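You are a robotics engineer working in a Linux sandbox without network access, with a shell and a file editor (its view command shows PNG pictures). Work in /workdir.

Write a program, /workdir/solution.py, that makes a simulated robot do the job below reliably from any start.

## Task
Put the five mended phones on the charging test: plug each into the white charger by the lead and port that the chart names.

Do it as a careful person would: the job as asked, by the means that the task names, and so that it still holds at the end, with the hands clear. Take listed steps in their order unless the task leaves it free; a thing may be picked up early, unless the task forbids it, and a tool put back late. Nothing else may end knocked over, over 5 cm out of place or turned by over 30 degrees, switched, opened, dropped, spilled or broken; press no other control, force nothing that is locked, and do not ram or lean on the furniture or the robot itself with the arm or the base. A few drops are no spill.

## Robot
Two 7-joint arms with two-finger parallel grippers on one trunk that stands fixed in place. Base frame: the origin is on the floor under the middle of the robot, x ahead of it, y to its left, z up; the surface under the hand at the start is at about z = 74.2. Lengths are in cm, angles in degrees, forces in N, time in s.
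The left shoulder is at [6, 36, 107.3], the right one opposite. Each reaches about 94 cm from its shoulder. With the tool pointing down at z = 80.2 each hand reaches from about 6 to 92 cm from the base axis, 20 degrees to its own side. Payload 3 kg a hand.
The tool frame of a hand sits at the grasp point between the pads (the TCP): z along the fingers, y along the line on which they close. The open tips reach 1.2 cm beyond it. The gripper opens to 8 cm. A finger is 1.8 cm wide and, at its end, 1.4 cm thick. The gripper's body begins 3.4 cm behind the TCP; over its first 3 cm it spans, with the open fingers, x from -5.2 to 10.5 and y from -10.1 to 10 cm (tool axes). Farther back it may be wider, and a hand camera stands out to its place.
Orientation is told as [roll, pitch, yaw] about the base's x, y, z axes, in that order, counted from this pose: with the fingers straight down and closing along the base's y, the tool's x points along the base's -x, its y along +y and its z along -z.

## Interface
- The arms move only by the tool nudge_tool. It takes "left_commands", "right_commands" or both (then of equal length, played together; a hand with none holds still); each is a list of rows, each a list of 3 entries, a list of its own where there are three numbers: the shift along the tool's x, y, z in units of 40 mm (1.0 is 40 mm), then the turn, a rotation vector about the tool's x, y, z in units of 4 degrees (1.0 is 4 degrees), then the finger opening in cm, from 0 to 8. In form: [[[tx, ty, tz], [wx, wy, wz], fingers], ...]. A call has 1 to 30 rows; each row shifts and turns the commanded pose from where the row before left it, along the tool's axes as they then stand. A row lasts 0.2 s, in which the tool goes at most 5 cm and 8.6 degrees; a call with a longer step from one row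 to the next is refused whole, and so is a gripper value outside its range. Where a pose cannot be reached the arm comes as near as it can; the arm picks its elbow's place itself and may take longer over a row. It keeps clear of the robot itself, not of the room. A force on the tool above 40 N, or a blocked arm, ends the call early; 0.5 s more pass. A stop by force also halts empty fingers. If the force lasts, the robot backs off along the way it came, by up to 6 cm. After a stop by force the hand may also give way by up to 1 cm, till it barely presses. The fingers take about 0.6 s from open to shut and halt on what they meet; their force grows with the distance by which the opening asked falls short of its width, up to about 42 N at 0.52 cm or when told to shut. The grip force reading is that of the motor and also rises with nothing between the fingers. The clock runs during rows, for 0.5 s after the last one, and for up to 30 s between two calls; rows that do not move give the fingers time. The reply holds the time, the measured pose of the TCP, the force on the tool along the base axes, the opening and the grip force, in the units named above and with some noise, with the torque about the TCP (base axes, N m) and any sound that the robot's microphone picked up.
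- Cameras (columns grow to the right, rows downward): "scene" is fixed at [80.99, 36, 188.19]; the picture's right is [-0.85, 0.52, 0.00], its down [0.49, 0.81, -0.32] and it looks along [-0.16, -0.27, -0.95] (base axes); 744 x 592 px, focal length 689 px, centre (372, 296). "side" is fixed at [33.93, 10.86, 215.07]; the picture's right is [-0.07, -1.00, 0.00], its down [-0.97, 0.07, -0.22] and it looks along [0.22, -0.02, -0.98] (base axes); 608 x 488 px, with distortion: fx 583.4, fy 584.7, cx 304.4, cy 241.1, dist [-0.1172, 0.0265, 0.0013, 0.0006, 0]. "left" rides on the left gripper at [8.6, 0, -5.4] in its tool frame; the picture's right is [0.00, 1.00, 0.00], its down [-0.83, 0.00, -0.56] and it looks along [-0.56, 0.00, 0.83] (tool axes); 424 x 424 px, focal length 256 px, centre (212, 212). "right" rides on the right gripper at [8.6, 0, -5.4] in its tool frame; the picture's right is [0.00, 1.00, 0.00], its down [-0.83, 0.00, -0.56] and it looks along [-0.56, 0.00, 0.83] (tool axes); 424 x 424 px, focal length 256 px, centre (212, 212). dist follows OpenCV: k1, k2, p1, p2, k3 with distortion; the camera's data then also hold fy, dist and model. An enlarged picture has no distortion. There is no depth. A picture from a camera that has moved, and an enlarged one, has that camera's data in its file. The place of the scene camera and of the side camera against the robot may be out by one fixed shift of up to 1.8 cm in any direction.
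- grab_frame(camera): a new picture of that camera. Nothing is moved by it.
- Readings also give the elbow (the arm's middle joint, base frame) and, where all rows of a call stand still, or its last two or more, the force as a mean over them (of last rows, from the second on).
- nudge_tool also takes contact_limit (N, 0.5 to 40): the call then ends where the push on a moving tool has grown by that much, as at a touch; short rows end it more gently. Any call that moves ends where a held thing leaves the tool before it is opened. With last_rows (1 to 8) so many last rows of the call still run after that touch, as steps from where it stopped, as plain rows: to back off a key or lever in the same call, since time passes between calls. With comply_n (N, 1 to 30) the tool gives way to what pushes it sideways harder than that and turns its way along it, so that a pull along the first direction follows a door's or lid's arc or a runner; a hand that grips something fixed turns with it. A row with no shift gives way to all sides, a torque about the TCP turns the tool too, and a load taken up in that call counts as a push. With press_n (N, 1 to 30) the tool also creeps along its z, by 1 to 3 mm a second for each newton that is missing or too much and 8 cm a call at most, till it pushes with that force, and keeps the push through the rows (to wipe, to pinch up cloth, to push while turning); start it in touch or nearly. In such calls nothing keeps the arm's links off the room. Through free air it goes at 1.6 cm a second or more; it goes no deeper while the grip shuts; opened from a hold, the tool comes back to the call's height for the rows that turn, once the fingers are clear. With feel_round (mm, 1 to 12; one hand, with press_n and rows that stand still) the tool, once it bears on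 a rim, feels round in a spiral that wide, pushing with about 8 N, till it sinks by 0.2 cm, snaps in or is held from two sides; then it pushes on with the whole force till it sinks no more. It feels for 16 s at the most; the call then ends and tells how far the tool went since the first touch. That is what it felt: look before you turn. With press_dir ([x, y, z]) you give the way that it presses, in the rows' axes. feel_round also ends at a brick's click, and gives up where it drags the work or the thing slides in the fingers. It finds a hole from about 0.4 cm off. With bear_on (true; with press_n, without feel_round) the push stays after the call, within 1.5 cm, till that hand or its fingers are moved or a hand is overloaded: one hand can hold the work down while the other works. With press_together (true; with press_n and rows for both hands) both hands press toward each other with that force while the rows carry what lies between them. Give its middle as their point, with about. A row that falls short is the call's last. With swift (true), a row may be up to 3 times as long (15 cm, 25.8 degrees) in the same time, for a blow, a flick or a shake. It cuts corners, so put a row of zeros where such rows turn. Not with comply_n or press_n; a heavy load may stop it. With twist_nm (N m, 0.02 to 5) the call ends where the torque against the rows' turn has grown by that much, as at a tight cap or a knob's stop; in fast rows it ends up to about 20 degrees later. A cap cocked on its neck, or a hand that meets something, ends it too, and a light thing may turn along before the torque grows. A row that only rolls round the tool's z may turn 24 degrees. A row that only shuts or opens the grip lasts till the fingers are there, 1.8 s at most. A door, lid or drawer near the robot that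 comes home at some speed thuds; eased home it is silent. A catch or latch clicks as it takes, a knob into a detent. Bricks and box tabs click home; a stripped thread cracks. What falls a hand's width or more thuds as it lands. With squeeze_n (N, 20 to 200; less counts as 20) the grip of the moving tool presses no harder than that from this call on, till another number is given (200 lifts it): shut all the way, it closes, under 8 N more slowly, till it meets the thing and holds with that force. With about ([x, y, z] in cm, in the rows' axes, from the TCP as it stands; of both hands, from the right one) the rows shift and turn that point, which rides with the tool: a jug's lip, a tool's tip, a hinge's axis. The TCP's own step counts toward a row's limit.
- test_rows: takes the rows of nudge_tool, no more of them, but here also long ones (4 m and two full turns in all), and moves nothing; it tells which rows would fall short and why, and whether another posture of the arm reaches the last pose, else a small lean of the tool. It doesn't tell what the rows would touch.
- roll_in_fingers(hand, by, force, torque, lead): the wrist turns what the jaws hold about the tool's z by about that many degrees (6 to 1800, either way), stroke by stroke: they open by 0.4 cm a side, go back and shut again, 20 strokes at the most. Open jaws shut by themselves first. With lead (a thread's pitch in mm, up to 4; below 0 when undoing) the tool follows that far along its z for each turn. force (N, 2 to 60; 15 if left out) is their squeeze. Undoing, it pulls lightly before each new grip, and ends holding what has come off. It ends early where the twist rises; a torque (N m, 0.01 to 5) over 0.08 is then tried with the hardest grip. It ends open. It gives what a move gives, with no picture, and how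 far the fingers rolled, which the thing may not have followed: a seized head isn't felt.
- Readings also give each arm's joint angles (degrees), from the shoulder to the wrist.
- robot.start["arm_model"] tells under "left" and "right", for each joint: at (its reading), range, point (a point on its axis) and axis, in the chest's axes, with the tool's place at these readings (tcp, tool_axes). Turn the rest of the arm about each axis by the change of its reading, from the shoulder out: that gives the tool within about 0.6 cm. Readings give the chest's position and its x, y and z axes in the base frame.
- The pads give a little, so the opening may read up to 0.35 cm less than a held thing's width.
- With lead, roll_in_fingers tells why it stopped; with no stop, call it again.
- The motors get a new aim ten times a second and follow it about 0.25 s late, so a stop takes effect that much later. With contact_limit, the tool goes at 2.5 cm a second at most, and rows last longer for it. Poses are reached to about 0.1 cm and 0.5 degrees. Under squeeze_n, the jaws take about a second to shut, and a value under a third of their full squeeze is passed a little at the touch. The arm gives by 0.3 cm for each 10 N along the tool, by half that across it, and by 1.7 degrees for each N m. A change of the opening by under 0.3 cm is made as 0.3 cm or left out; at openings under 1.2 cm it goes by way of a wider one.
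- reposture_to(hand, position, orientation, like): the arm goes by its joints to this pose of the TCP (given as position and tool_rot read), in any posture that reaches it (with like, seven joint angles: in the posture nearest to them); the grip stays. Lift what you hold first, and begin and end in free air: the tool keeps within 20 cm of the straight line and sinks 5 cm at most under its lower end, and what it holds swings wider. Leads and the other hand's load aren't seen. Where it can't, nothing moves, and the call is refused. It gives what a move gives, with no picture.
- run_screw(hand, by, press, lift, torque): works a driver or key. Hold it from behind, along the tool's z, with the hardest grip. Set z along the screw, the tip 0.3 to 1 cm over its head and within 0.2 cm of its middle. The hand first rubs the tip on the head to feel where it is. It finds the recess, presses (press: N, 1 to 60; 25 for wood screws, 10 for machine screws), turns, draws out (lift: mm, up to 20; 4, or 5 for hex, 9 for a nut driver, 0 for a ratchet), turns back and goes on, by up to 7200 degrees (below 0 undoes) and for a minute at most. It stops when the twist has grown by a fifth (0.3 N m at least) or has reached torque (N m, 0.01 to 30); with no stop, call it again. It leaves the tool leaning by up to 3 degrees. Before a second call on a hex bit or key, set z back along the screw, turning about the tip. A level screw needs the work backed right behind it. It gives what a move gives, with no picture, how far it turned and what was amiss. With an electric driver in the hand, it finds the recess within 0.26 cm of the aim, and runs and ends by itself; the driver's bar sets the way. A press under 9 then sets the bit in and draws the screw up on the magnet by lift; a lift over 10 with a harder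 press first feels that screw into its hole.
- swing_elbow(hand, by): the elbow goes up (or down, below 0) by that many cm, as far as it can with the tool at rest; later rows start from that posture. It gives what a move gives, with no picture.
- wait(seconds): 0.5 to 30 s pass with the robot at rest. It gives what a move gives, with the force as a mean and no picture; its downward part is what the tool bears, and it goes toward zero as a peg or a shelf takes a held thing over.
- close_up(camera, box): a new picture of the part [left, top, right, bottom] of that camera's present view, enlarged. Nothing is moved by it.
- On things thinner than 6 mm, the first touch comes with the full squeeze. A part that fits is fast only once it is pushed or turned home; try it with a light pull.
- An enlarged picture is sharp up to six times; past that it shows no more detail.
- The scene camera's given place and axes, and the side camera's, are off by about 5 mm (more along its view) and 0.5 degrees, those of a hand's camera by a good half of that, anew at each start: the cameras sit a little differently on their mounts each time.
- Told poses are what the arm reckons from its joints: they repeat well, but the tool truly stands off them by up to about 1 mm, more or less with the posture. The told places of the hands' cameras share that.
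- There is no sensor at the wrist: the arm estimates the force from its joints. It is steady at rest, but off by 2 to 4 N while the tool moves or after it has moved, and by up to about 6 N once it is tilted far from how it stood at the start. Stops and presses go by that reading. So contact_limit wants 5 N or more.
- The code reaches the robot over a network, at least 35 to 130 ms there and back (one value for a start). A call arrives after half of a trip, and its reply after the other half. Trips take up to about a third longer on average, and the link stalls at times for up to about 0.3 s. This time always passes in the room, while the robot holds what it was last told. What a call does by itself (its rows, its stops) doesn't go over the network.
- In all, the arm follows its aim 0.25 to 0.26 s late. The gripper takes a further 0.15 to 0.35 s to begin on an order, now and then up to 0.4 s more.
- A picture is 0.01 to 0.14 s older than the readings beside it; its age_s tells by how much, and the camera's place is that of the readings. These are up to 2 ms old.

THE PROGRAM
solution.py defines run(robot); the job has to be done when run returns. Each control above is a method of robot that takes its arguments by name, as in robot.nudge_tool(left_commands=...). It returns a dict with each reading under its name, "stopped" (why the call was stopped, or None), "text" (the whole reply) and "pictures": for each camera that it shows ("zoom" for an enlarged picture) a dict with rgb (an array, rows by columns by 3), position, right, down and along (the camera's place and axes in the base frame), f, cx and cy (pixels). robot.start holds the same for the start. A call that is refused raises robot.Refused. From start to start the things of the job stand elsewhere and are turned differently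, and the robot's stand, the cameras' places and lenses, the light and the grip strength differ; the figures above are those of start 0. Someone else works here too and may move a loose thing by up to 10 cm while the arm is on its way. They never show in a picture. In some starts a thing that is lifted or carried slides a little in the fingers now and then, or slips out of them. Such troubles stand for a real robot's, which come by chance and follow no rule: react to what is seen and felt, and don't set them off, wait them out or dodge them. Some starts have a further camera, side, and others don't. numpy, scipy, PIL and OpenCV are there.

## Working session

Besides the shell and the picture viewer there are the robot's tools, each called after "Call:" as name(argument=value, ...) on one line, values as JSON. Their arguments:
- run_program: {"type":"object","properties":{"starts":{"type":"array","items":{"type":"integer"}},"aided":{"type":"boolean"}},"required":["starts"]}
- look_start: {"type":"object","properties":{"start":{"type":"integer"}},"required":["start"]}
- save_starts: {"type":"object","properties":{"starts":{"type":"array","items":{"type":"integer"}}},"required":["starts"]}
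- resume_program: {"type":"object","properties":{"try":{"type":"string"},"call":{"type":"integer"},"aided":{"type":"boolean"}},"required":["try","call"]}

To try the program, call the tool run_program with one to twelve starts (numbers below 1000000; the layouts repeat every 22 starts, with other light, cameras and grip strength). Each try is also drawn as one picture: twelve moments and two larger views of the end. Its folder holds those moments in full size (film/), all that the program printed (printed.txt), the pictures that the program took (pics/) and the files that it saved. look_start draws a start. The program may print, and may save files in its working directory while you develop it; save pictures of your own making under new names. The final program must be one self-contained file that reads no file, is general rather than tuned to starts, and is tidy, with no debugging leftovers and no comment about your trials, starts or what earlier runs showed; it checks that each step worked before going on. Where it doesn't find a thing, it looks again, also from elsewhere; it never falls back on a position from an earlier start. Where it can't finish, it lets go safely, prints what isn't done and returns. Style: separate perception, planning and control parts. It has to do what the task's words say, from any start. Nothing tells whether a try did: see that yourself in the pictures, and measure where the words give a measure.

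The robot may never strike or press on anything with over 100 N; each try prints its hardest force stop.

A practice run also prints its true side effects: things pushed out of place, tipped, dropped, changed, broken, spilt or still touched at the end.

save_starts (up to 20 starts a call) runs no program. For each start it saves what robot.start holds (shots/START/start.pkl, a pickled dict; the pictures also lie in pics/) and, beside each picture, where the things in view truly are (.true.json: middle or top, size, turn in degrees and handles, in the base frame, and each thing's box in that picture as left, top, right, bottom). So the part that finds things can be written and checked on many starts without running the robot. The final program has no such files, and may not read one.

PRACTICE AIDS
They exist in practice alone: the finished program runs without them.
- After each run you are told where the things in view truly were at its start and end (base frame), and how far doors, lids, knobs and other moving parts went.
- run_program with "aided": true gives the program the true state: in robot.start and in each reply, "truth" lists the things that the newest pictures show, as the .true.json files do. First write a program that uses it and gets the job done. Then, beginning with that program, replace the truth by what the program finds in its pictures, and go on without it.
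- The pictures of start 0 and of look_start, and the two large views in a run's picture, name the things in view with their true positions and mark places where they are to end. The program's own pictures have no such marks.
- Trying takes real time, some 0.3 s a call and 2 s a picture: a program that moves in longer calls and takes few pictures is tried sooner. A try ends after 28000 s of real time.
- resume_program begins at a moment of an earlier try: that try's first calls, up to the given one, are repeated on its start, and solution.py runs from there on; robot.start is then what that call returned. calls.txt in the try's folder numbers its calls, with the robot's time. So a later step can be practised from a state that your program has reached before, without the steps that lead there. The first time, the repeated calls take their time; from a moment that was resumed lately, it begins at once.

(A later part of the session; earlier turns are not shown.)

```bash
cd /workdir && ls && wc -l src/*.py && cat src/a_head.py src/b_view.py src/c_station.py
```

```text
dev
pics
runs
shots
solution.py
src
start0
v
  125 src/a_head.py
  134 src/b_view.py
  205 src/c_station.py
  270 src/d_leads.py
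   90 src/e_close.py
  334 src/f_plan.py
  452 src/g_control.py
 1610 total
"""Plug the five mended phones into the test charger as the chart says.

The program reads the chart, puts the large plug of every lead into its port of the
charger and then the other plug into its phone, and checks all ten at the end.  A plug
that the hand cannot get at is first laid somewhere better.

Lengths are in cm, angles in degrees, and places are in the base frame.
"""
from dataclasses import dataclass, field, replace
from functools import cached_property
from itertools import combinations, product

import cv2
import numpy as np
from scipy import optimize
from scipy.spatial import cKDTree
from scipy.spatial.transform import Rotation

HANDS = ("left", "right")
LEADS = 5

# Sizes of the equipment.
MAT_Z = 74.2
MAT_THICKNESS = 0.2
CORD_THICKNESS = 0.35
CORD_LENGTH = 30.0
CORD_STEP = 0.5
STRAIN_RELIEF = 1.0
PHONE_TOP = MAT_Z + 6.3
PHONE_PORT_Z = MAT_Z + 5.85
CHARGER_TOP = MAT_Z + 4.1
CHARGER_PORT_Z = MAT_Z + 2.12
PHONE_THICKNESS = 0.9

# Outlines, measured from the phones' front ends: far side, near side, half the length.
RACK = (-16.0, 0.2, 19.6)
CHARGER = (1.4, 5.7, 9.3)


@dataclass(frozen=True)
class PlugKind:
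    """The moulded body of a plug, the metal that stands out of it, and the ports for it."""
    name: str
    length: float
    width: float
    height: float
    metal: float
    ports: tuple


LARGE = PlugKind("large", 2.4, 1.6, 0.8, 0.9, ((1.32, 0.56),))
SMALL = PlugKind("small", 2.1, 1.2, 0.7, 0.65, ((0.82, 0.29), (0.95, 0.355)))
KINDS = (LARGE, SMALL)


def other_end(kind):
    return SMALL if kind is LARGE else LARGE


class Trouble(Exception):
    """A step did not work out."""


def heading_vector(heading):
    """The level unit vector, or vectors, with that heading."""
    angle = np.radians(heading)
    return np.stack([np.cos(angle), np.sin(angle)], axis=-1)


def heading_of(vector):
    return float(np.degrees(np.arctan2(vector[1], vector[0])))


def wrap(angle):
    return (angle + 180.0) % 360.0 - 180.0


def ramp(value, low, high):
    """Rises from 0 at low to 1 at high."""
    return np.clip((value - low) / (high - low), 0, 1)


def lift(xy, z):
    """Points of the plane, put at a height."""
    xy = np.asarray(xy, float)[..., :2]
    return np.concatenate([xy, np.broadcast_to(z, xy.shape[:-1])[..., None]], axis=-1)


def placed(local, xy, heading):
    """Level (ahead, left) offsets, set down at places with headings: places by offsets by 2."""
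    ahead, left = (heading_vector(heading + turn)[..., None, :] for turn in (0, 90))
    return np.asarray(xy)[..., None, :2] + local[:, :1] * ahead + local[:, 1:2] * left


def tool_axes(pitch, yaw, roll=0.0):
    """The tool's x, y and z, as columns, for an orientation as the robot tells it."""
    turn = Rotation.from_euler("xyz", [roll, pitch, yaw], degrees=True)
    return turn.as_matrix() @ np.diag([-1.0, 1.0, -1.0])


def grid(*ranges):
    """All combinations of the given values, one to a row."""
    return np.stack(np.meshgrid(*ranges, indexing="ij"), axis=-1).reshape(-1, len(ranges))


def span(half, step):
    count = int(round(half / step))
    return np.arange(-count, count + 1) * step


def distances(points, others):
    """How far each point is from the nearest of the others; endless if there are none."""
    return cKDTree(others).query(points)[0]


def climb(score, start, stages):
    """Search ever finer grids round the best point; a stage lists (half, step) per axis."""
    best, value = np.asarray(start, float), -np.inf
    for stage in stages:
        trials = best + grid(*(span(half, step) for half, step in stage))
        values = score(trials)
        best, value = trials[np.argmax(values)], float(np.max(values))
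    return best, value


# ======================================================================== perception

def sample(image, pixels):
    """The image's values at (column, row) pairs."""
    flat = np.asarray(pixels, np.float32).reshape(-1, 2)
    padded = np.pad(flat, ((0, -len(flat) % 512), (0, 0))).reshape(-1, 512, 2)
    values = cv2.remap(image, padded, None, cv2.INTER_LINEAR, borderMode=cv2.BORDER_REPLICATE)
    values = values.reshape((-1,) + image.shape[2:])[:len(flat)]
    return values.reshape(np.shape(pixels)[:-1] + image.shape[2:])


def blur(image, sigma):
    return cv2.GaussianBlur(image, (0, 0), sigma)


def disc(diameter):
    size = int(round(diameter)) | 1
    return cv2.getStructuringElement(cv2.MORPH_ELLIPSE, (size, size))


def stroke(length, heading):
    half = int(length / 2)
    mask = np.zeros((2 * half + 1,) * 2, np.uint8)
    mask[tuple(half + np.round(np.outer(heading_vector(heading), span(half, 1))).astype(int))] = 1
    return mask


def blobs(mask, least):
    """The (column, row) pairs of each connected part with at least that many pixels."""
    count, labels, stats, _ = cv2.connectedComponentsWithStats(mask.astype(np.uint8))
    found = []
    for label in range(1, count):
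        left, top, width, height, area = stats[label]
        if area >= least:
            rows, columns = np.nonzero(labels[top:top + height, left:left + width] == label)
            found.append(np.column_stack([columns + left, rows + top]))
    return found


def chroma(rgb):
    """Colour as a complex number: its angle is the hue and its size the saturation."""
    red, green, blue = np.moveaxis(np.asarray(rgb), -1, 0)
    return (red - (green + blue) / 2 + 0.866j * (green - blue)) / (np.max(rgb, axis=-1) + 0.06)


def log_grey(rgb):
    return np.log(np.mean(rgb, axis=-1) + 0.04).astype(np.float32)


def white_of(rgb):
    """The colour cast of a picture, from its bright and nearly grey parts."""
    pixels = rgb[::3, ::3].reshape(-1, 3)
    pixels = pixels[(np.abs(chroma(pixels)) < 0.3) & (pixels.max(axis=1) < 0.98)]
    pixels = pixels[pixels.sum(axis=1) >= np.percentile(pixels.sum(axis=1), 80)]
    return np.median(pixels / pixels.mean(axis=1, keepdims=True), axis=0)


@dataclass
class View:
    """A picture with its camera; the rows of axes are right, down and along."""
    rgb: np.ndarray
    position: np.ndarray
    axes: np.ndarray
    focal: float
    centre: np.ndarray

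    @classmethod
    def of(cls, picture):
        return cls(np.asarray(picture["rgb"], np.float32) / 255,
                   np.array(picture["position"], float),
                   np.array([picture[key] for key in ("right", "down", "along")], float),
                   float(picture["f"]), np.array([picture["cx"], picture["cy"]]) - 0.5)

    @classmethod
    def joined(cls, whole, tiles):
        """One sharp view from enlarged parts, each brought to the exposure of the whole."""
        zoom = tiles[0].focal / whole.focal
        size = np.round(np.array(whole.rgb.shape[1::-1]) * zoom).astype(int)
        rgb = cv2.resize(whole.rgb, tuple(size), interpolation=cv2.INTER_CUBIC)
        centre = (whole.centre + 0.5) * zoom - 0.5
        for tile in tiles:
            left, top = np.maximum(np.round(centre - tile.centre).astype(int), 0)
            part = rgb[top:top + tile.rgb.shape[0], left:left + tile.rgb.shape[1]]
            fine = tile.rgb[:part.shape[0], :part.shape[1]]
            ratio = (part[::4, ::4] + 0.01) / (fine[::4, ::4] + 0.01)
            part[:] = fine * np.median(ratio.reshape(-1, 3), axis=0)
        return cls(np.clip(rgb, 0, None), whole.position, whole.axes, tiles[0].focal, centre)

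    @cached_property
    def smooth(self):
        return blur(self.rgb, 0.9)

    @cached_property
    def colour(self):
        return chroma(self.smooth).astype(np.complex64)

    def pixels(self, points):
        local = (np.asarray(points, float) - self.position) @ self.axes.T
        return self.centre + self.focal * local[..., :2] / np.maximum(local[..., 2:], 0.1)

    def rays(self, pixels):
        return lift((np.asarray(pixels, float) - self.centre) / self.focal, 1.0) @ self.axes

    def shows(self, points):
        pixels = self.pixels(points)
        return np.all((pixels >= 0) & (pixels < self.rgb.shape[1::-1]), axis=-1)

    def at_height(self, points, z):
        """Where the lines of sight through those points meet another height."""
        rays = np.asarray(points, float) - self.position
        return self.position + rays * (z - self.position[2]) / rays[..., 2:]


class Plan:
    """A view redrawn from straight above for one height: rows run along x, columns along y."""

    def __init__(self, view, z, low, high, scale):
        self.view, self.z, self.low, self.scale = view, z, np.asarray(low, float), scale
        xs, ys = (np.arange(a, b, 1 / scale) for a, b in zip(low, high))
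        self.xy = grid(xs, ys).reshape(len(xs), len(ys), 2)
        points = lift(self.xy, z)
        self.seen = view.shows(points)
        self.rgb = sample(view.rgb, view.pixels(points))

    def pixels(self, xy):
        return ((np.asarray(xy)[..., :2] - self.low) * self.scale)[..., ::-1]

    def places(self, pixels):
        return np.asarray(pixels)[..., ::-1] / self.scale + self.low

    def read(self, image, xy):
        return sample(image, self.pixels(xy))


CAMERA_PLACE = np.array([8.6, 0.0, -5.4])
CAMERA_AXES = np.array([[0, 1, 0], [-0.8273, 0, -0.5618], [-0.5618, 0, 0.8273]])


def in_tool_frame(view, camera_place):
    """The view of a hand's camera, with places counted in that hand's tool frame."""
    return View(view.rgb, camera_place, CAMERA_AXES, view.focal, view.centre)


def find_camera_place(view, opening):
    """Where a hand's camera truly sits on the tool, from the outline of the black pads."""
    near, far, thickness, top, tip = 0.88, -0.84, 0.934, -0.538, 0.977
    edges = []
    for side in (-1, 1):
        for z in np.linspace(top + 0.2, tip - 0.25, 10):
            edges.append(((near, side * (opening / 2 + thickness), z), (0, side, 0)))
        for y in opening / 2 + np.linspace(0.3, 0.7, 5):
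            edges.append(((near, side * y, tip), (0, 0, 1)))
            edges.append(((far, side * y, top), (0, 0, -1)))
    points, outward = np.array(edges).transpose(1, 0, 2)
    view = in_tool_frame(view, CAMERA_PLACE)
    grey = blur(log_grey(view.rgb), 1.0)

    def contrast(shifts, gap):
        moved = points - (shifts @ CAMERA_AXES)[:, None]
        outside = sample(grey, view.pixels(moved + gap * outward))
        return np.tanh(1.5 * (outside - sample(grey, view.pixels(moved - gap * outward)))).mean(axis=1)

    rough, score = climb(lambda s: contrast(s, 0.06), np.zeros(3), [[(0.8, 0.05), (0.8, 0.05), (1.4, 0.1)]])
    shift, _ = climb(lambda s: contrast(s, 0.02), rough, [[(0.08, 0.01), (0.08, 0.01), (0.2, 0.02)]])
    if score < 0.55:
        raise Trouble("the finger pads do not show clearly")
    return CAMERA_PLACE + shift @ CAMERA_AXES


@dataclass
class Phone:
    """The middle of a phone's front end, and the phone's colour."""
    front: np.ndarray
    colour: np.ndarray


@dataclass
class Station:
    """The rack of phones with the charger before it; its heading points into the ports."""
    origin: np.ndarray
    heading: float
    phones: list

    def local(self, xy):
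        """Base places as (out, aside): how far before the phones, and how far to the left."""
        offset = np.asarray(xy, float)[..., :2] - self.origin
        return np.stack([-offset @ heading_vector(self.heading),
                         offset @ heading_vector(self.heading + 90)], axis=-1)

    def place(self, out, aside):
        return (self.origin - np.multiply.outer(out, heading_vector(self.heading))
                + np.multiply.outer(aside, heading_vector(self.heading + 90)))


def evenly_in_line(points, tolerance):
    """Whether points, taken in their order, stand in a straight and evenly spaced row."""
    index = np.arange(len(points))
    step, first = np.polyfit(index, points, 1)
    return np.abs(first + index[:, None] * step - points).max() < tolerance


def find_phone_front(view, colour, near, heading):
    """The middle of a phone's front end, from where its colour begins; None if it does not."""
    along = span(3.5, 0.02)
    strip = placed(grid(along, np.array([-2.2, -1.9, -1.6, -1.3, 1.3, 1.6, 1.9, 2.2])), near, heading)
    seen = chroma(sample(view.smooth, view.pixels(lift(strip, PHONE_TOP - PHONE_THICKNESS + 0.1))))
    alike = (np.abs(seen - chroma(colour)) < 0.55 * abs(chroma(colour))).reshape(len(along), -1)
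    rise = np.cumsum(0.5 - alike.mean(axis=1))
    edge = np.argmax(rise)
    if rise[edge] < 8 or rise[edge] - rise[-1] < 8:
        return None
    return near + along[edge] * heading_vector(heading)


def find_station(view):
    """Find the row of phones by their coloured backs."""
    plan = Plan(view, PHONE_TOP, view.position[:2] + (-5, -45), view.position[:2] + (65, 45), 8)
    rgb = blur(plan.rgb, 0.8)
    colour = chroma(rgb)
    change = sum(np.abs(slope) for slope in np.gradient(colour))
    backs = plan.seen & (np.abs(colour) > 0.22) & (rgb.max(axis=-1) > 0.2 * np.percentile(rgb, 95))
    cores = cv2.morphologyEx((backs & (change < 0.07)).astype(np.uint8), cv2.MORPH_OPEN, disc(15))
    cores = cv2.morphologyEx(cores, cv2.MORPH_CLOSE, np.ones((37, 1), np.uint8))
    phones = []
    for blob in blobs(cores, 15 * plan.scale ** 2):
        xy = plan.places(blob)
        length, width = np.percentile(xy, 99, axis=0) - np.percentile(xy, 1, axis=0)
        if not (4.5 < width < 7.8 and length < 16):
            continue
        painted = blob[backs[blob[:, 1], blob[:, 0]]]
        tint = np.median(rgb[painted[:, 1], painted[:, 0]], axis=0)
        middle = np.median(xy[:, 1])
        front = find_phone_front(view, tint, np.array([xy[:, 0].min(), middle]), 0.0)
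        if front is not None:
            phones.append(Phone(front, tint))
    for first in phones:
        row = [phone for phone in phones if abs(phone.front[0] - first.front[0]) < 5
               and -0.1 < first.front[1] - phone.front[1] < 34]
        row.sort(key=lambda phone: -phone.front[1])
        fronts = np.array([phone.front for phone in row])
        if len(row) == LEADS and evenly_in_line(fronts[:, 1:], 1.0):
            slopes = [(a[0] - b[0]) / (a[1] - b[1]) for a, b in combinations(fronts, 2)]
            slope, middle = np.median(slopes), fronts[:, 1].mean()
            origin = [np.median(fronts[:, 0] - slope * (fronts[:, 1] - middle)), middle]
            return Station(np.array(origin), -np.degrees(np.arctan(slope)), row)
    raise Trouble("the five phones are not in view")


def ink_of(grey, size):
    """How much darker each pixel is than the paper to its left and right, from 0 to 1."""
    paper = cv2.morphologyEx(grey, cv2.MORPH_CLOSE, np.ones((1, size), np.uint8))
    return 1 - grey / np.maximum(paper, 1e-3), paper


def glyph(blob):
    """An upright printed sign, brought to one size so that signs can be compared."""
    blob = blob - blob.min(axis=0)
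    patch = np.zeros(blob.max(axis=0)[::-1] + 1, np.float32)
    patch[blob[:, 1], blob[:, 0]] = 1
    patch = blur(cv2.resize(patch, (24, 32), interpolation=cv2.INTER_AREA), 1.5)
    return (patch - patch.mean()).ravel() / np.linalg.norm(patch - patch.mean())


def find_charger_numbers(view, station):
    """The numbers on the charger's top: the glyph of each and the place of the port under it."""
    scale, number_to_face = 25, 1.45
    outs, asides = np.arange(0, 10, 1 / scale), np.arange(14, -14, -1 / scale)
    xy = station.place(outs[:, None], asides[None, :])
    grey = blur(sample(view.rgb, view.pixels(lift(xy, CHARGER_TOP))).mean(axis=-1), 1.0)
    ink, paper = ink_of(grey, 2 * scale + 1)
    signs = [blob for blob in blobs((ink > 0.42) & (paper > 0.7 * np.percentile(paper, 92)), 150)
             if 1.2 < np.ptp(blob[:, 1]) / scale < 2.8 and 0.5 < np.ptp(blob[:, 0]) / scale < 2.2]
    signs = sorted(sorted(signs, key=len)[-LEADS:], key=lambda blob: blob[0, 0])
    middles = np.array([(blob.min(axis=0) + blob.max(axis=0)) / 2 / scale for blob in signs])
    if len(signs) < LEADS or not evenly_in_line(middles, 0.4):
        raise Trouble("the numbers on the charger cannot be read")
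    step, first = np.polyfit(np.arange(LEADS), middles, 1)
    middles = first + np.arange(LEADS)[:, None] * step
    ports = station.place(middles[:, 1] + number_to_face, asides[0] - middles[:, 0])
    return [glyph(blob) for blob in signs], lift(ports, CHARGER_PORT_Z)


def find_chart_marks(rgb):
    """The coloured marks printed on white: upright ones for phones, lying ones for leads."""
    saturation, grey = np.abs(chroma(rgb)), rgb.mean(axis=-1)
    white = (saturation < 0.16) & (grey > 0.6 * np.percentile(grey, 97))
    coloured = cv2.morphologyEx((saturation > 0.24).astype(np.uint8), cv2.MORPH_OPEN, disc(5))
    upright, lying = [], []
    for blob in blobs(coloured, 80):
        low, high = blob.min(axis=0), blob.max(axis=0)
        width, height = high - low
        rim = cv2.convexHull(blob)[:, 0] - blob.mean(axis=0)
        rim = blob.mean(axis=0) + rim * (1 + 5 / np.linalg.norm(rim, axis=1, keepdims=True))
        if len(blob) < 3000 and sample(white.astype(np.float32), rim).mean() > 0.6:
            if height > 0.9 * width:
                upright.append(blob)
            elif width > 1.8 * height:
                lying.append(blob)
    return upright, lying


def read_chart(view):
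    """The rows of the chart, each as (phone's colour, lead's colour, glyph of the port)."""
    rgb = blur(np.ascontiguousarray(view.rgb[::-1, ::-1]), 0.8)
    upright, lying = find_chart_marks(rgb)
    swatches = np.array(sorted((blob.mean(axis=0) for blob in upright), key=lambda p: p[1]))
    if len(swatches) != LEADS or not evenly_in_line(swatches, 12):
        raise Trouble("the rows of the chart are not in view")
    pitch = np.linalg.norm(swatches[-1] - swatches[0]) / (LEADS - 1)
    found, printed = list(swatches), [(0, row) for row in range(LEADS)]
    for blob in lying:
        across = np.linalg.svd(blob - blob.mean(axis=0), full_matrices=False)[2][1]
        misses = np.abs((blob.mean(axis=0) - swatches) @ across)
        if misses.min() < 0.4 * pitch:
            found.append(blob.mean(axis=0))
            printed.append((1, np.argmin(misses)))
    if len(set(printed)) < 2 * LEADS - 1:
        raise Trouble("the leads on the chart cannot be made out")
    to_picture = cv2.findHomography(np.float32(printed), np.float32(found))[0]

    def cell(columns, rows):
        points = grid(rows, columns)[None, :, ::-1].copy()
        pixels = cv2.perspectiveTransform(points, to_picture)
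        return sample(rgb, pixels).reshape(len(rows), len(columns), 3)

    rows = []
    for row in range(LEADS):
        phone, lead = (np.median(cell(x + span(0.02, 0.01), row + span(0.06, 0.03)), axis=(0, 1))
                       for x in (0, 1))
        ink, _ = ink_of(cell(np.arange(1.55, 2.2, 0.004), row + span(0.7, 0.018)).mean(axis=-1), 55)
        marks = cv2.morphologyEx((ink > 0.45).astype(np.uint8), cv2.MORPH_OPEN, np.ones((4, 2)))
        signs = [blob for blob in blobs(marks, 150) if 0.45 < np.ptp(blob[:, 1]) * 0.018 < 1.0
                 and abs(blob[:, 1].mean() / len(ink) - 0.5) < 0.2 and np.ptp(blob[:, 0]) < 50]
        if not signs:
            raise Trouble("a port's number on the chart cannot be read")
        rows.append((phone, lead, glyph(max(signs, key=lambda blob: blob[:, 0].mean()))))
    return rows
```

```bash
cd /workdir && cat src/d_leads.py
```

```text
class Tinted:
    """A view in which one lead stands out.

    level is higher on the lead than beside it; solid tells whether a pixel could be the lead.
    """

    def __init__(self, view, colour):
        self.view = view
        wanted = chroma(colour)
        self.white = abs(wanted) < 0.2
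        if self.white:
            least = view.smooth.min(axis=-1)
            self.level = 6 * np.log(least + 0.04)
            self.solid = (ramp(least / np.percentile(least[::4, ::4], 93), 0.5, 0.72)
                          * ramp(np.abs(view.colour), 0.22, 0.14))
        else:
            turned = view.colour / np.complex64(wanted)
            share = np.maximum(turned.real - 0.8 * np.abs(turned.imag), 0)
            self.level, self.solid = 3.5 * share, ramp(share, 0.3, 0.55)

    def read(self, image, points):
        return sample(image, self.view.pixels(points))

    def step(self, inside, outside):
        """How clearly, from -1 to 1, the lead is at the first points and not at the second."""
        rise = np.tanh(self.read(self.level, inside) - self.read(self.level, outside))
        return np.minimum(rise, self.read(self.solid, inside))

    def ridge(self, xy, heading, z):
        """How clearly a cord runs through those places with those headings."""
        aside = heading_vector(heading + 90)
        left, right = (np.maximum(*(self.step(lift(xy + 0.06 * way, z), lift(xy + gap * way, z))
                                    for gap in (0.26, 0.4))) for way in (aside, -aside))
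        return np.minimum(2 * np.minimum(left, right), (left + right) / 2)


@dataclass
class Plug:
    """A plug as it lies: the middle of its body, where it points, and how well it was seen."""
    kind: PlugKind
    xy: np.ndarray
    heading: float
    score: float

    def ahead(self, distance):
        return self.xy + distance * heading_vector(self.heading)

    @property
    def tail(self):
        return self.ahead(-self.kind.length / 2 - STRAIN_RELIEF)


def plug_outline(kind, gap):
    """Pairs of points just inside and outside of a plug's body, as (ahead, left)."""
    long, wide = kind.length / 2, kind.width / 2
    pairs = [((long - gap, 0), (long + kind.metal + 0.25, 0))] * 2
    for side in (-1, 1):
        pairs += [((a, side * (wide - gap)), (a, side * (wide + gap)))
                  for a in np.linspace(0.25 - long, long - 0.25, 6)]
        pairs += [((gap - long, side * c), (-gap - long, side * c))
                  for c in wide - np.array([0.22, 0.18, 0.14])]
        pairs += [((long - gap, side * (wide - 0.16)), (long + gap, side * (wide - 0.08)))]
    return np.array(pairs).transpose(1, 0, 2)


def plug_match(tinted, kind, poses, foot, gap):
    """How well a level plug with its underside at foot fits at each pose (x, y, heading)."""
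    xy, heading, top = poses[:, :2], poses[:, 2], foot + kind.height
    inside, outside = (placed(points, xy, heading) for points in plug_outline(kind, gap))
    flank = np.sum((outside - inside) * (tinted.view.position[:2] - inside), axis=-1) > 0
    edge = np.maximum(*(tinted.step(lift(inside, rim), lift(outside, rim)).mean(axis=1)
                        for rim in (top - 0.05, np.where(flank, foot + 0.15, top - 0.05))))
    face = grid(span(0.35, 0.175) * kind.length, span(0.25, 0.25) * kind.width)
    filled = tinted.read(tinted.solid, lift(placed(face, xy, heading), top)).mean(axis=1)
    behind = placed(np.array([[-kind.length / 2 - a, 0] for a in (0.7, 1.0, 1.3)]), xy, heading)
    cord = tinted.ridge(behind, heading[:, None], foot + kind.height / 2).mean(axis=1)
    return 0.85 * edge + 0.15 * cord - (1 - filled)


def fit_plug(tinted, kind, xy, foot, reach=0.4, heading=0.0, turn=180.0):
    """The plug of that kind that fits best near a place and a heading."""
    def match(gap):
        return lambda poses: plug_match(tinted, kind, poses, foot, gap)

    pixel = np.linalg.norm(lift(xy, foot) - tinted.view.position) / tinted.view.focal
    rough, _ = climb(match(0.2), [*xy, heading], [[(reach, 0.27), (reach, 0.27), (turn, 12)]])
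    pose, score = climb(match(np.clip(2 * pixel, 0.07, 0.1)), rough,
                        [[(0.24, 0.06), (0.24, 0.06), (8, 4)], [(0.06, 0.02), (0.06, 0.02), (3, 1)]])
    return Plug(kind, pose[:2], wrap(pose[2]), score)


def trace_cord(tinted, start, heading, length=CORD_LENGTH):
    """Follow a cord from one end; gives rows of (x, y, heading, clearness), CORD_STEP apart."""
    z = MAT_Z + CORD_THICKNESS / 2
    turns = np.array([0, -4, 4, -9, 9, -16, 16, -26, 26])
    first = placed(grid(np.zeros(1), span(0.5, 0.1)), start, np.float64(heading))
    paths = np.column_stack([first, np.full(len(first), heading), np.ones(len(first))])[:, None]
    scores = -2 * np.abs(span(0.5, 0.1))
    best, best_score = paths[len(paths) // 2], 0.0
    while len(paths) and paths.shape[1] * CORD_STEP < length:
        headings = paths[:, -1, 2, None] + turns
        places = paths[:, -1, None, :2] + CORD_STEP * heading_vector(headings)
        clear = tinted.ridge(places, headings, z) * tinted.view.shows(lift(places, z))
        totals = (scores[:, None] + np.maximum(clear, 0) - 0.25 - (turns / 32) ** 2).ravel()
        steps = np.dstack([places, headings, clear]).reshape(-1, 4)
        order = np.argsort(-totals)
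        _, distinct = np.unique(np.round(steps[order, :3] / (0.12, 0.12, 8)), axis=0, return_index=True)
        order = order[np.sort(distinct)[:150]]
        paths = np.concatenate([paths[order // len(turns)], steps[order, None]], axis=1)
        alive = paths[:, -6:, 3].max(axis=1) > 0.3
        paths, scores = paths[alive], totals[order][alive]
        if len(paths) and scores[0] > best_score:
            best, best_score = paths[0], scores[0]
    return best


def fit_cord(tinted, xy, heading):
    """The place and heading of the cord that passes near a place, and how clear it is."""
    def clearness(shifts):
        headings = heading + shifts[:, 1]
        middles = xy + shifts[:, :1] * heading_vector(heading + 90)
        line = placed(grid(span(0.9, 0.3), np.zeros(1)), middles, headings)
        return tinted.ridge(line, headings[:, None], MAT_Z + CORD_THICKNESS / 2).mean(axis=1)

    (aside, turn), score = climb(clearness, np.zeros(2), [[(0.9, 0.05), (24, 3)]])
    return xy + aside * heading_vector(heading + 90), heading + turn, score


def plug_candidates(plan, tinted, free):
    """Places of a plan where something as thick and as short as a plug has the lead's colour."""
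    level, solid = (tinted.read(image, lift(plan.xy, plan.z)) for image in (tinted.level, tinted.solid))
    thick = cv2.morphologyEx(level, cv2.MORPH_OPEN, disc(0.7 * plan.scale))
    long = np.max([cv2.morphologyEx(thick, cv2.MORPH_OPEN, stroke(5 * plan.scale, heading))
                   for heading in np.arange(0, 180, 22.5)], axis=0)
    bump = blur(np.tanh(thick - long) * solid * free, 0.4 * plan.scale)
    peaks = np.argwhere((bump > 0.12) & (bump == cv2.dilate(bump, disc(1.2 * plan.scale))))
    peaks = peaks[np.argsort(-bump[peaks[:, 0], peaks[:, 1]])[:10]]
    return plan.places(peaks[:, ::-1])


def find_plugs(plan, tinted, free, kinds):
    """The loose plugs of one lead, at most one of each of those kinds."""
    options = {kind: [(0.75, None)] for kind in kinds}
    for xy, kind in product(plug_candidates(plan, tinted, free), kinds):
        plug = fit_plug(tinted, kind, xy, MAT_Z, reach=0.8)
        if plug.score > 0.5:
            for way in (plug, fit_plug(tinted, kind, plug.xy, MAT_Z, 0.8, plug.heading + 180, 12)):
                if way.score > max(0.5, plug.score - 0.2):
                    cord = trace_cord(tinted, way.tail, way.heading + 180, 6.0)
                    options[kind].append((way.score + 0.04 * np.sum(cord[1:11, 3] > 0.25), way))

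    def merit(choice):
        places = [plug.xy for _, plug in choice if plug]
        apart = all(np.linalg.norm(a - b) > 1.3 for a, b in combinations(places, 2))
        return apart * sum(worth for worth, _ in choice)

    return {plug.kind: plug for _, plug in max(product(*options.values()), key=merit) if plug}


@dataclass(eq=False)
class Lead:
    """A row of the chart; plugged holds the port that each end has been put into."""
    colour: np.ndarray
    phone: int
    socket: np.ndarray
    plugged: dict = field(default_factory=dict)

    def port(self, kind, station):
        if kind in self.plugged:
            return self.plugged[kind]
        return self.socket if kind is LARGE else lift(station.phones[self.phone].front, PHONE_PORT_Z)

    def anchor(self, kind, station):
        """Where the cord leaves an end that is plugged in."""
        return self.plugged[kind] - lift((kind.length + STRAIN_RELIEF) * heading_vector(station.heading), 0)


def match_chart(rows, station, glyphs, sockets):
    """Give each row of the chart its phone, by colour, and its port, by the printed number."""
    unlike = np.array([[abs(chroma(row[0]) - chroma(phone.colour)) for phone in station.phones] for row in rows])
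    alike = np.array([[row[2] @ sign for sign in glyphs] for row in rows])
    order, phones = optimize.linear_sum_assignment(unlike)
    _, ports = optimize.linear_sum_assignment(-alike)
    if unlike[order, phones].max() > 0.17 or np.sort(alike[order, ports])[1] < 0.8:
        raise Trouble("the chart does not match the phones and the charger")
    return [Lead(row[1], phone, sockets[port]) for row, phone, port in zip(rows, phones, ports)]


def fixed_boxes(station, leads):
    """The rack, the charger and the plugs in their ports, as (far, near, right, left, top)."""
    boxes = [(*RACK[:2], -RACK[2], RACK[2], PHONE_TOP),
             (*CHARGER[:2], -CHARGER[2], CHARGER[2], CHARGER_TOP)]
    for lead in leads:
        for kind, port in lead.plugged.items():
            out, aside = station.local(port)
            boxes.append((out, out + kind.length + STRAIN_RELIEF, aside - 0.8, aside + 0.8, port[2] + 0.4))
    return boxes


def open_ground(plan, station, leads):
    """Where a plan shows the table itself, and not what is fixed on it or the shut fingers."""
    view, points = plan.view, lift(plan.xy, plan.z)
    free = plan.seen.copy()
    for far, near, right, left, top in fixed_boxes(station, leads):
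        for z in np.linspace(plan.z, top, 5) if top == CHARGER_TOP else [top]:
            out, aside = np.moveaxis(station.local(view.at_height(points, z)), -1, 0)
            free &= np.maximum.reduce([far - out, out - near, right - aside, aside - left]) > 0.45
    rays = (points - view.position) @ view.axes.T @ CAMERA_AXES
    _, y, z = np.moveaxis(CAMERA_PLACE + rays * (0.9 - CAMERA_PLACE[0]) / np.minimum(rays[..., :1], -1e-3), -1, 0)
    return free & ((z > 1.3) | (np.abs(y) > 2.1 - 0.4 * z))


class Scene:
    """How the leads lie.

    plugs, cords and hidden are kept by (lead, kind) for the loose ends. A cord has rows of
    (x, y, heading toward the plug, clearness, length to the plug), and hidden has such rows
    for where it does not show. clutter has the points of each lead.
    """

    def __init__(self, view, station, leads):
        corners = station.place(np.array([50, 50, -10, -10]), np.array([-42, 48, -42, 48]))
        plan = Plan(view, MAT_Z + 0.5, corners.min(axis=0), corners.max(axis=0), 10)
        free = open_ground(plan, station, leads)
        self.plugs, self.cords, self.hidden, self.clutter = {}, {}, {}, {}
        for lead in leads:
            self.add(lead, Tinted(view, lead.colour), plan, free, station)

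    def add(self, lead, tinted, plan, free, station):
        z = MAT_Z + CORD_THICKNESS / 2
        loose = [kind for kind in KINDS if kind not in lead.plugged]
        plugs = find_plugs(plan, tinted, free, loose) if loose else {}
        traces = {kind: trace_cord(tinted, plug.tail, plug.heading + 180) for kind, plug in plugs.items()}
        for kind in lead.plugged:
            start = tinted.view.at_height(lead.anchor(kind, station), z)
            traces[kind] = trace_cord(tinted, start[:2], station.heading + 180)
        for kind in loose:
            if kind in plugs:
                self.plugs[lead, kind] = plugs[kind]
                rows = traces[kind]
                cord = np.column_stack([rows + (0, 0, 180, 0), CORD_STEP * np.arange(len(rows))])
            else:
                rows = traces.get(other_end(kind), np.empty((0, 4)))
                cord = np.column_stack([rows, CORD_LENGTH - CORD_STEP * np.arange(len(rows))])
            fine = np.linspace(cord[:-1], cord[1:], 5, endpoint=False).reshape(-1, 5)
            self.cords[lead, kind] = cord
            self.hidden[lead, kind] = fine[tinted.read(tinted.solid, lift(fine, z)) < 0.3] if len(fine) else fine
        points = [np.empty((0, 2))]
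        for rows in traces.values():
            points += list(placed(grid(span(0.17, 0.17), span(0.15, 0.15)), rows[:, :2], rows[:, 2]))
        for kind, plug in plugs.items():
            body = grid(np.arange(-kind.length / 2, kind.length / 2 + kind.metal, 0.2), span(kind.width / 2, 0.2))
            points.append(placed(body, plug.xy, plug.heading))
        if not tinted.white:
            xy = plan.xy[::2, ::2]
            mask = (tinted.read(tinted.solid, lift(xy, plan.z)) > 0.9) & free[::2, ::2]
            points += [xy[blob[:, 1], blob[:, 0]] for blob in blobs(mask, 12)]
        self.clutter[lead] = np.vstack(points)

    def others(self, lead):
        """The points of all leads but this one."""
        return np.vstack([points for owner, points in self.clutter.items() if owner is not lead])

    def burden(self, lead, kind):
        """About how many other cords lie on this one; those near its plug count most."""
        hidden = self.hidden[lead, kind]
        covered = hidden[distances(hidden[:, :2], self.others(lead)) < 0.4]
        return min(ramp(covered[:, 4], 28, 14).sum() / 4, 3)
```

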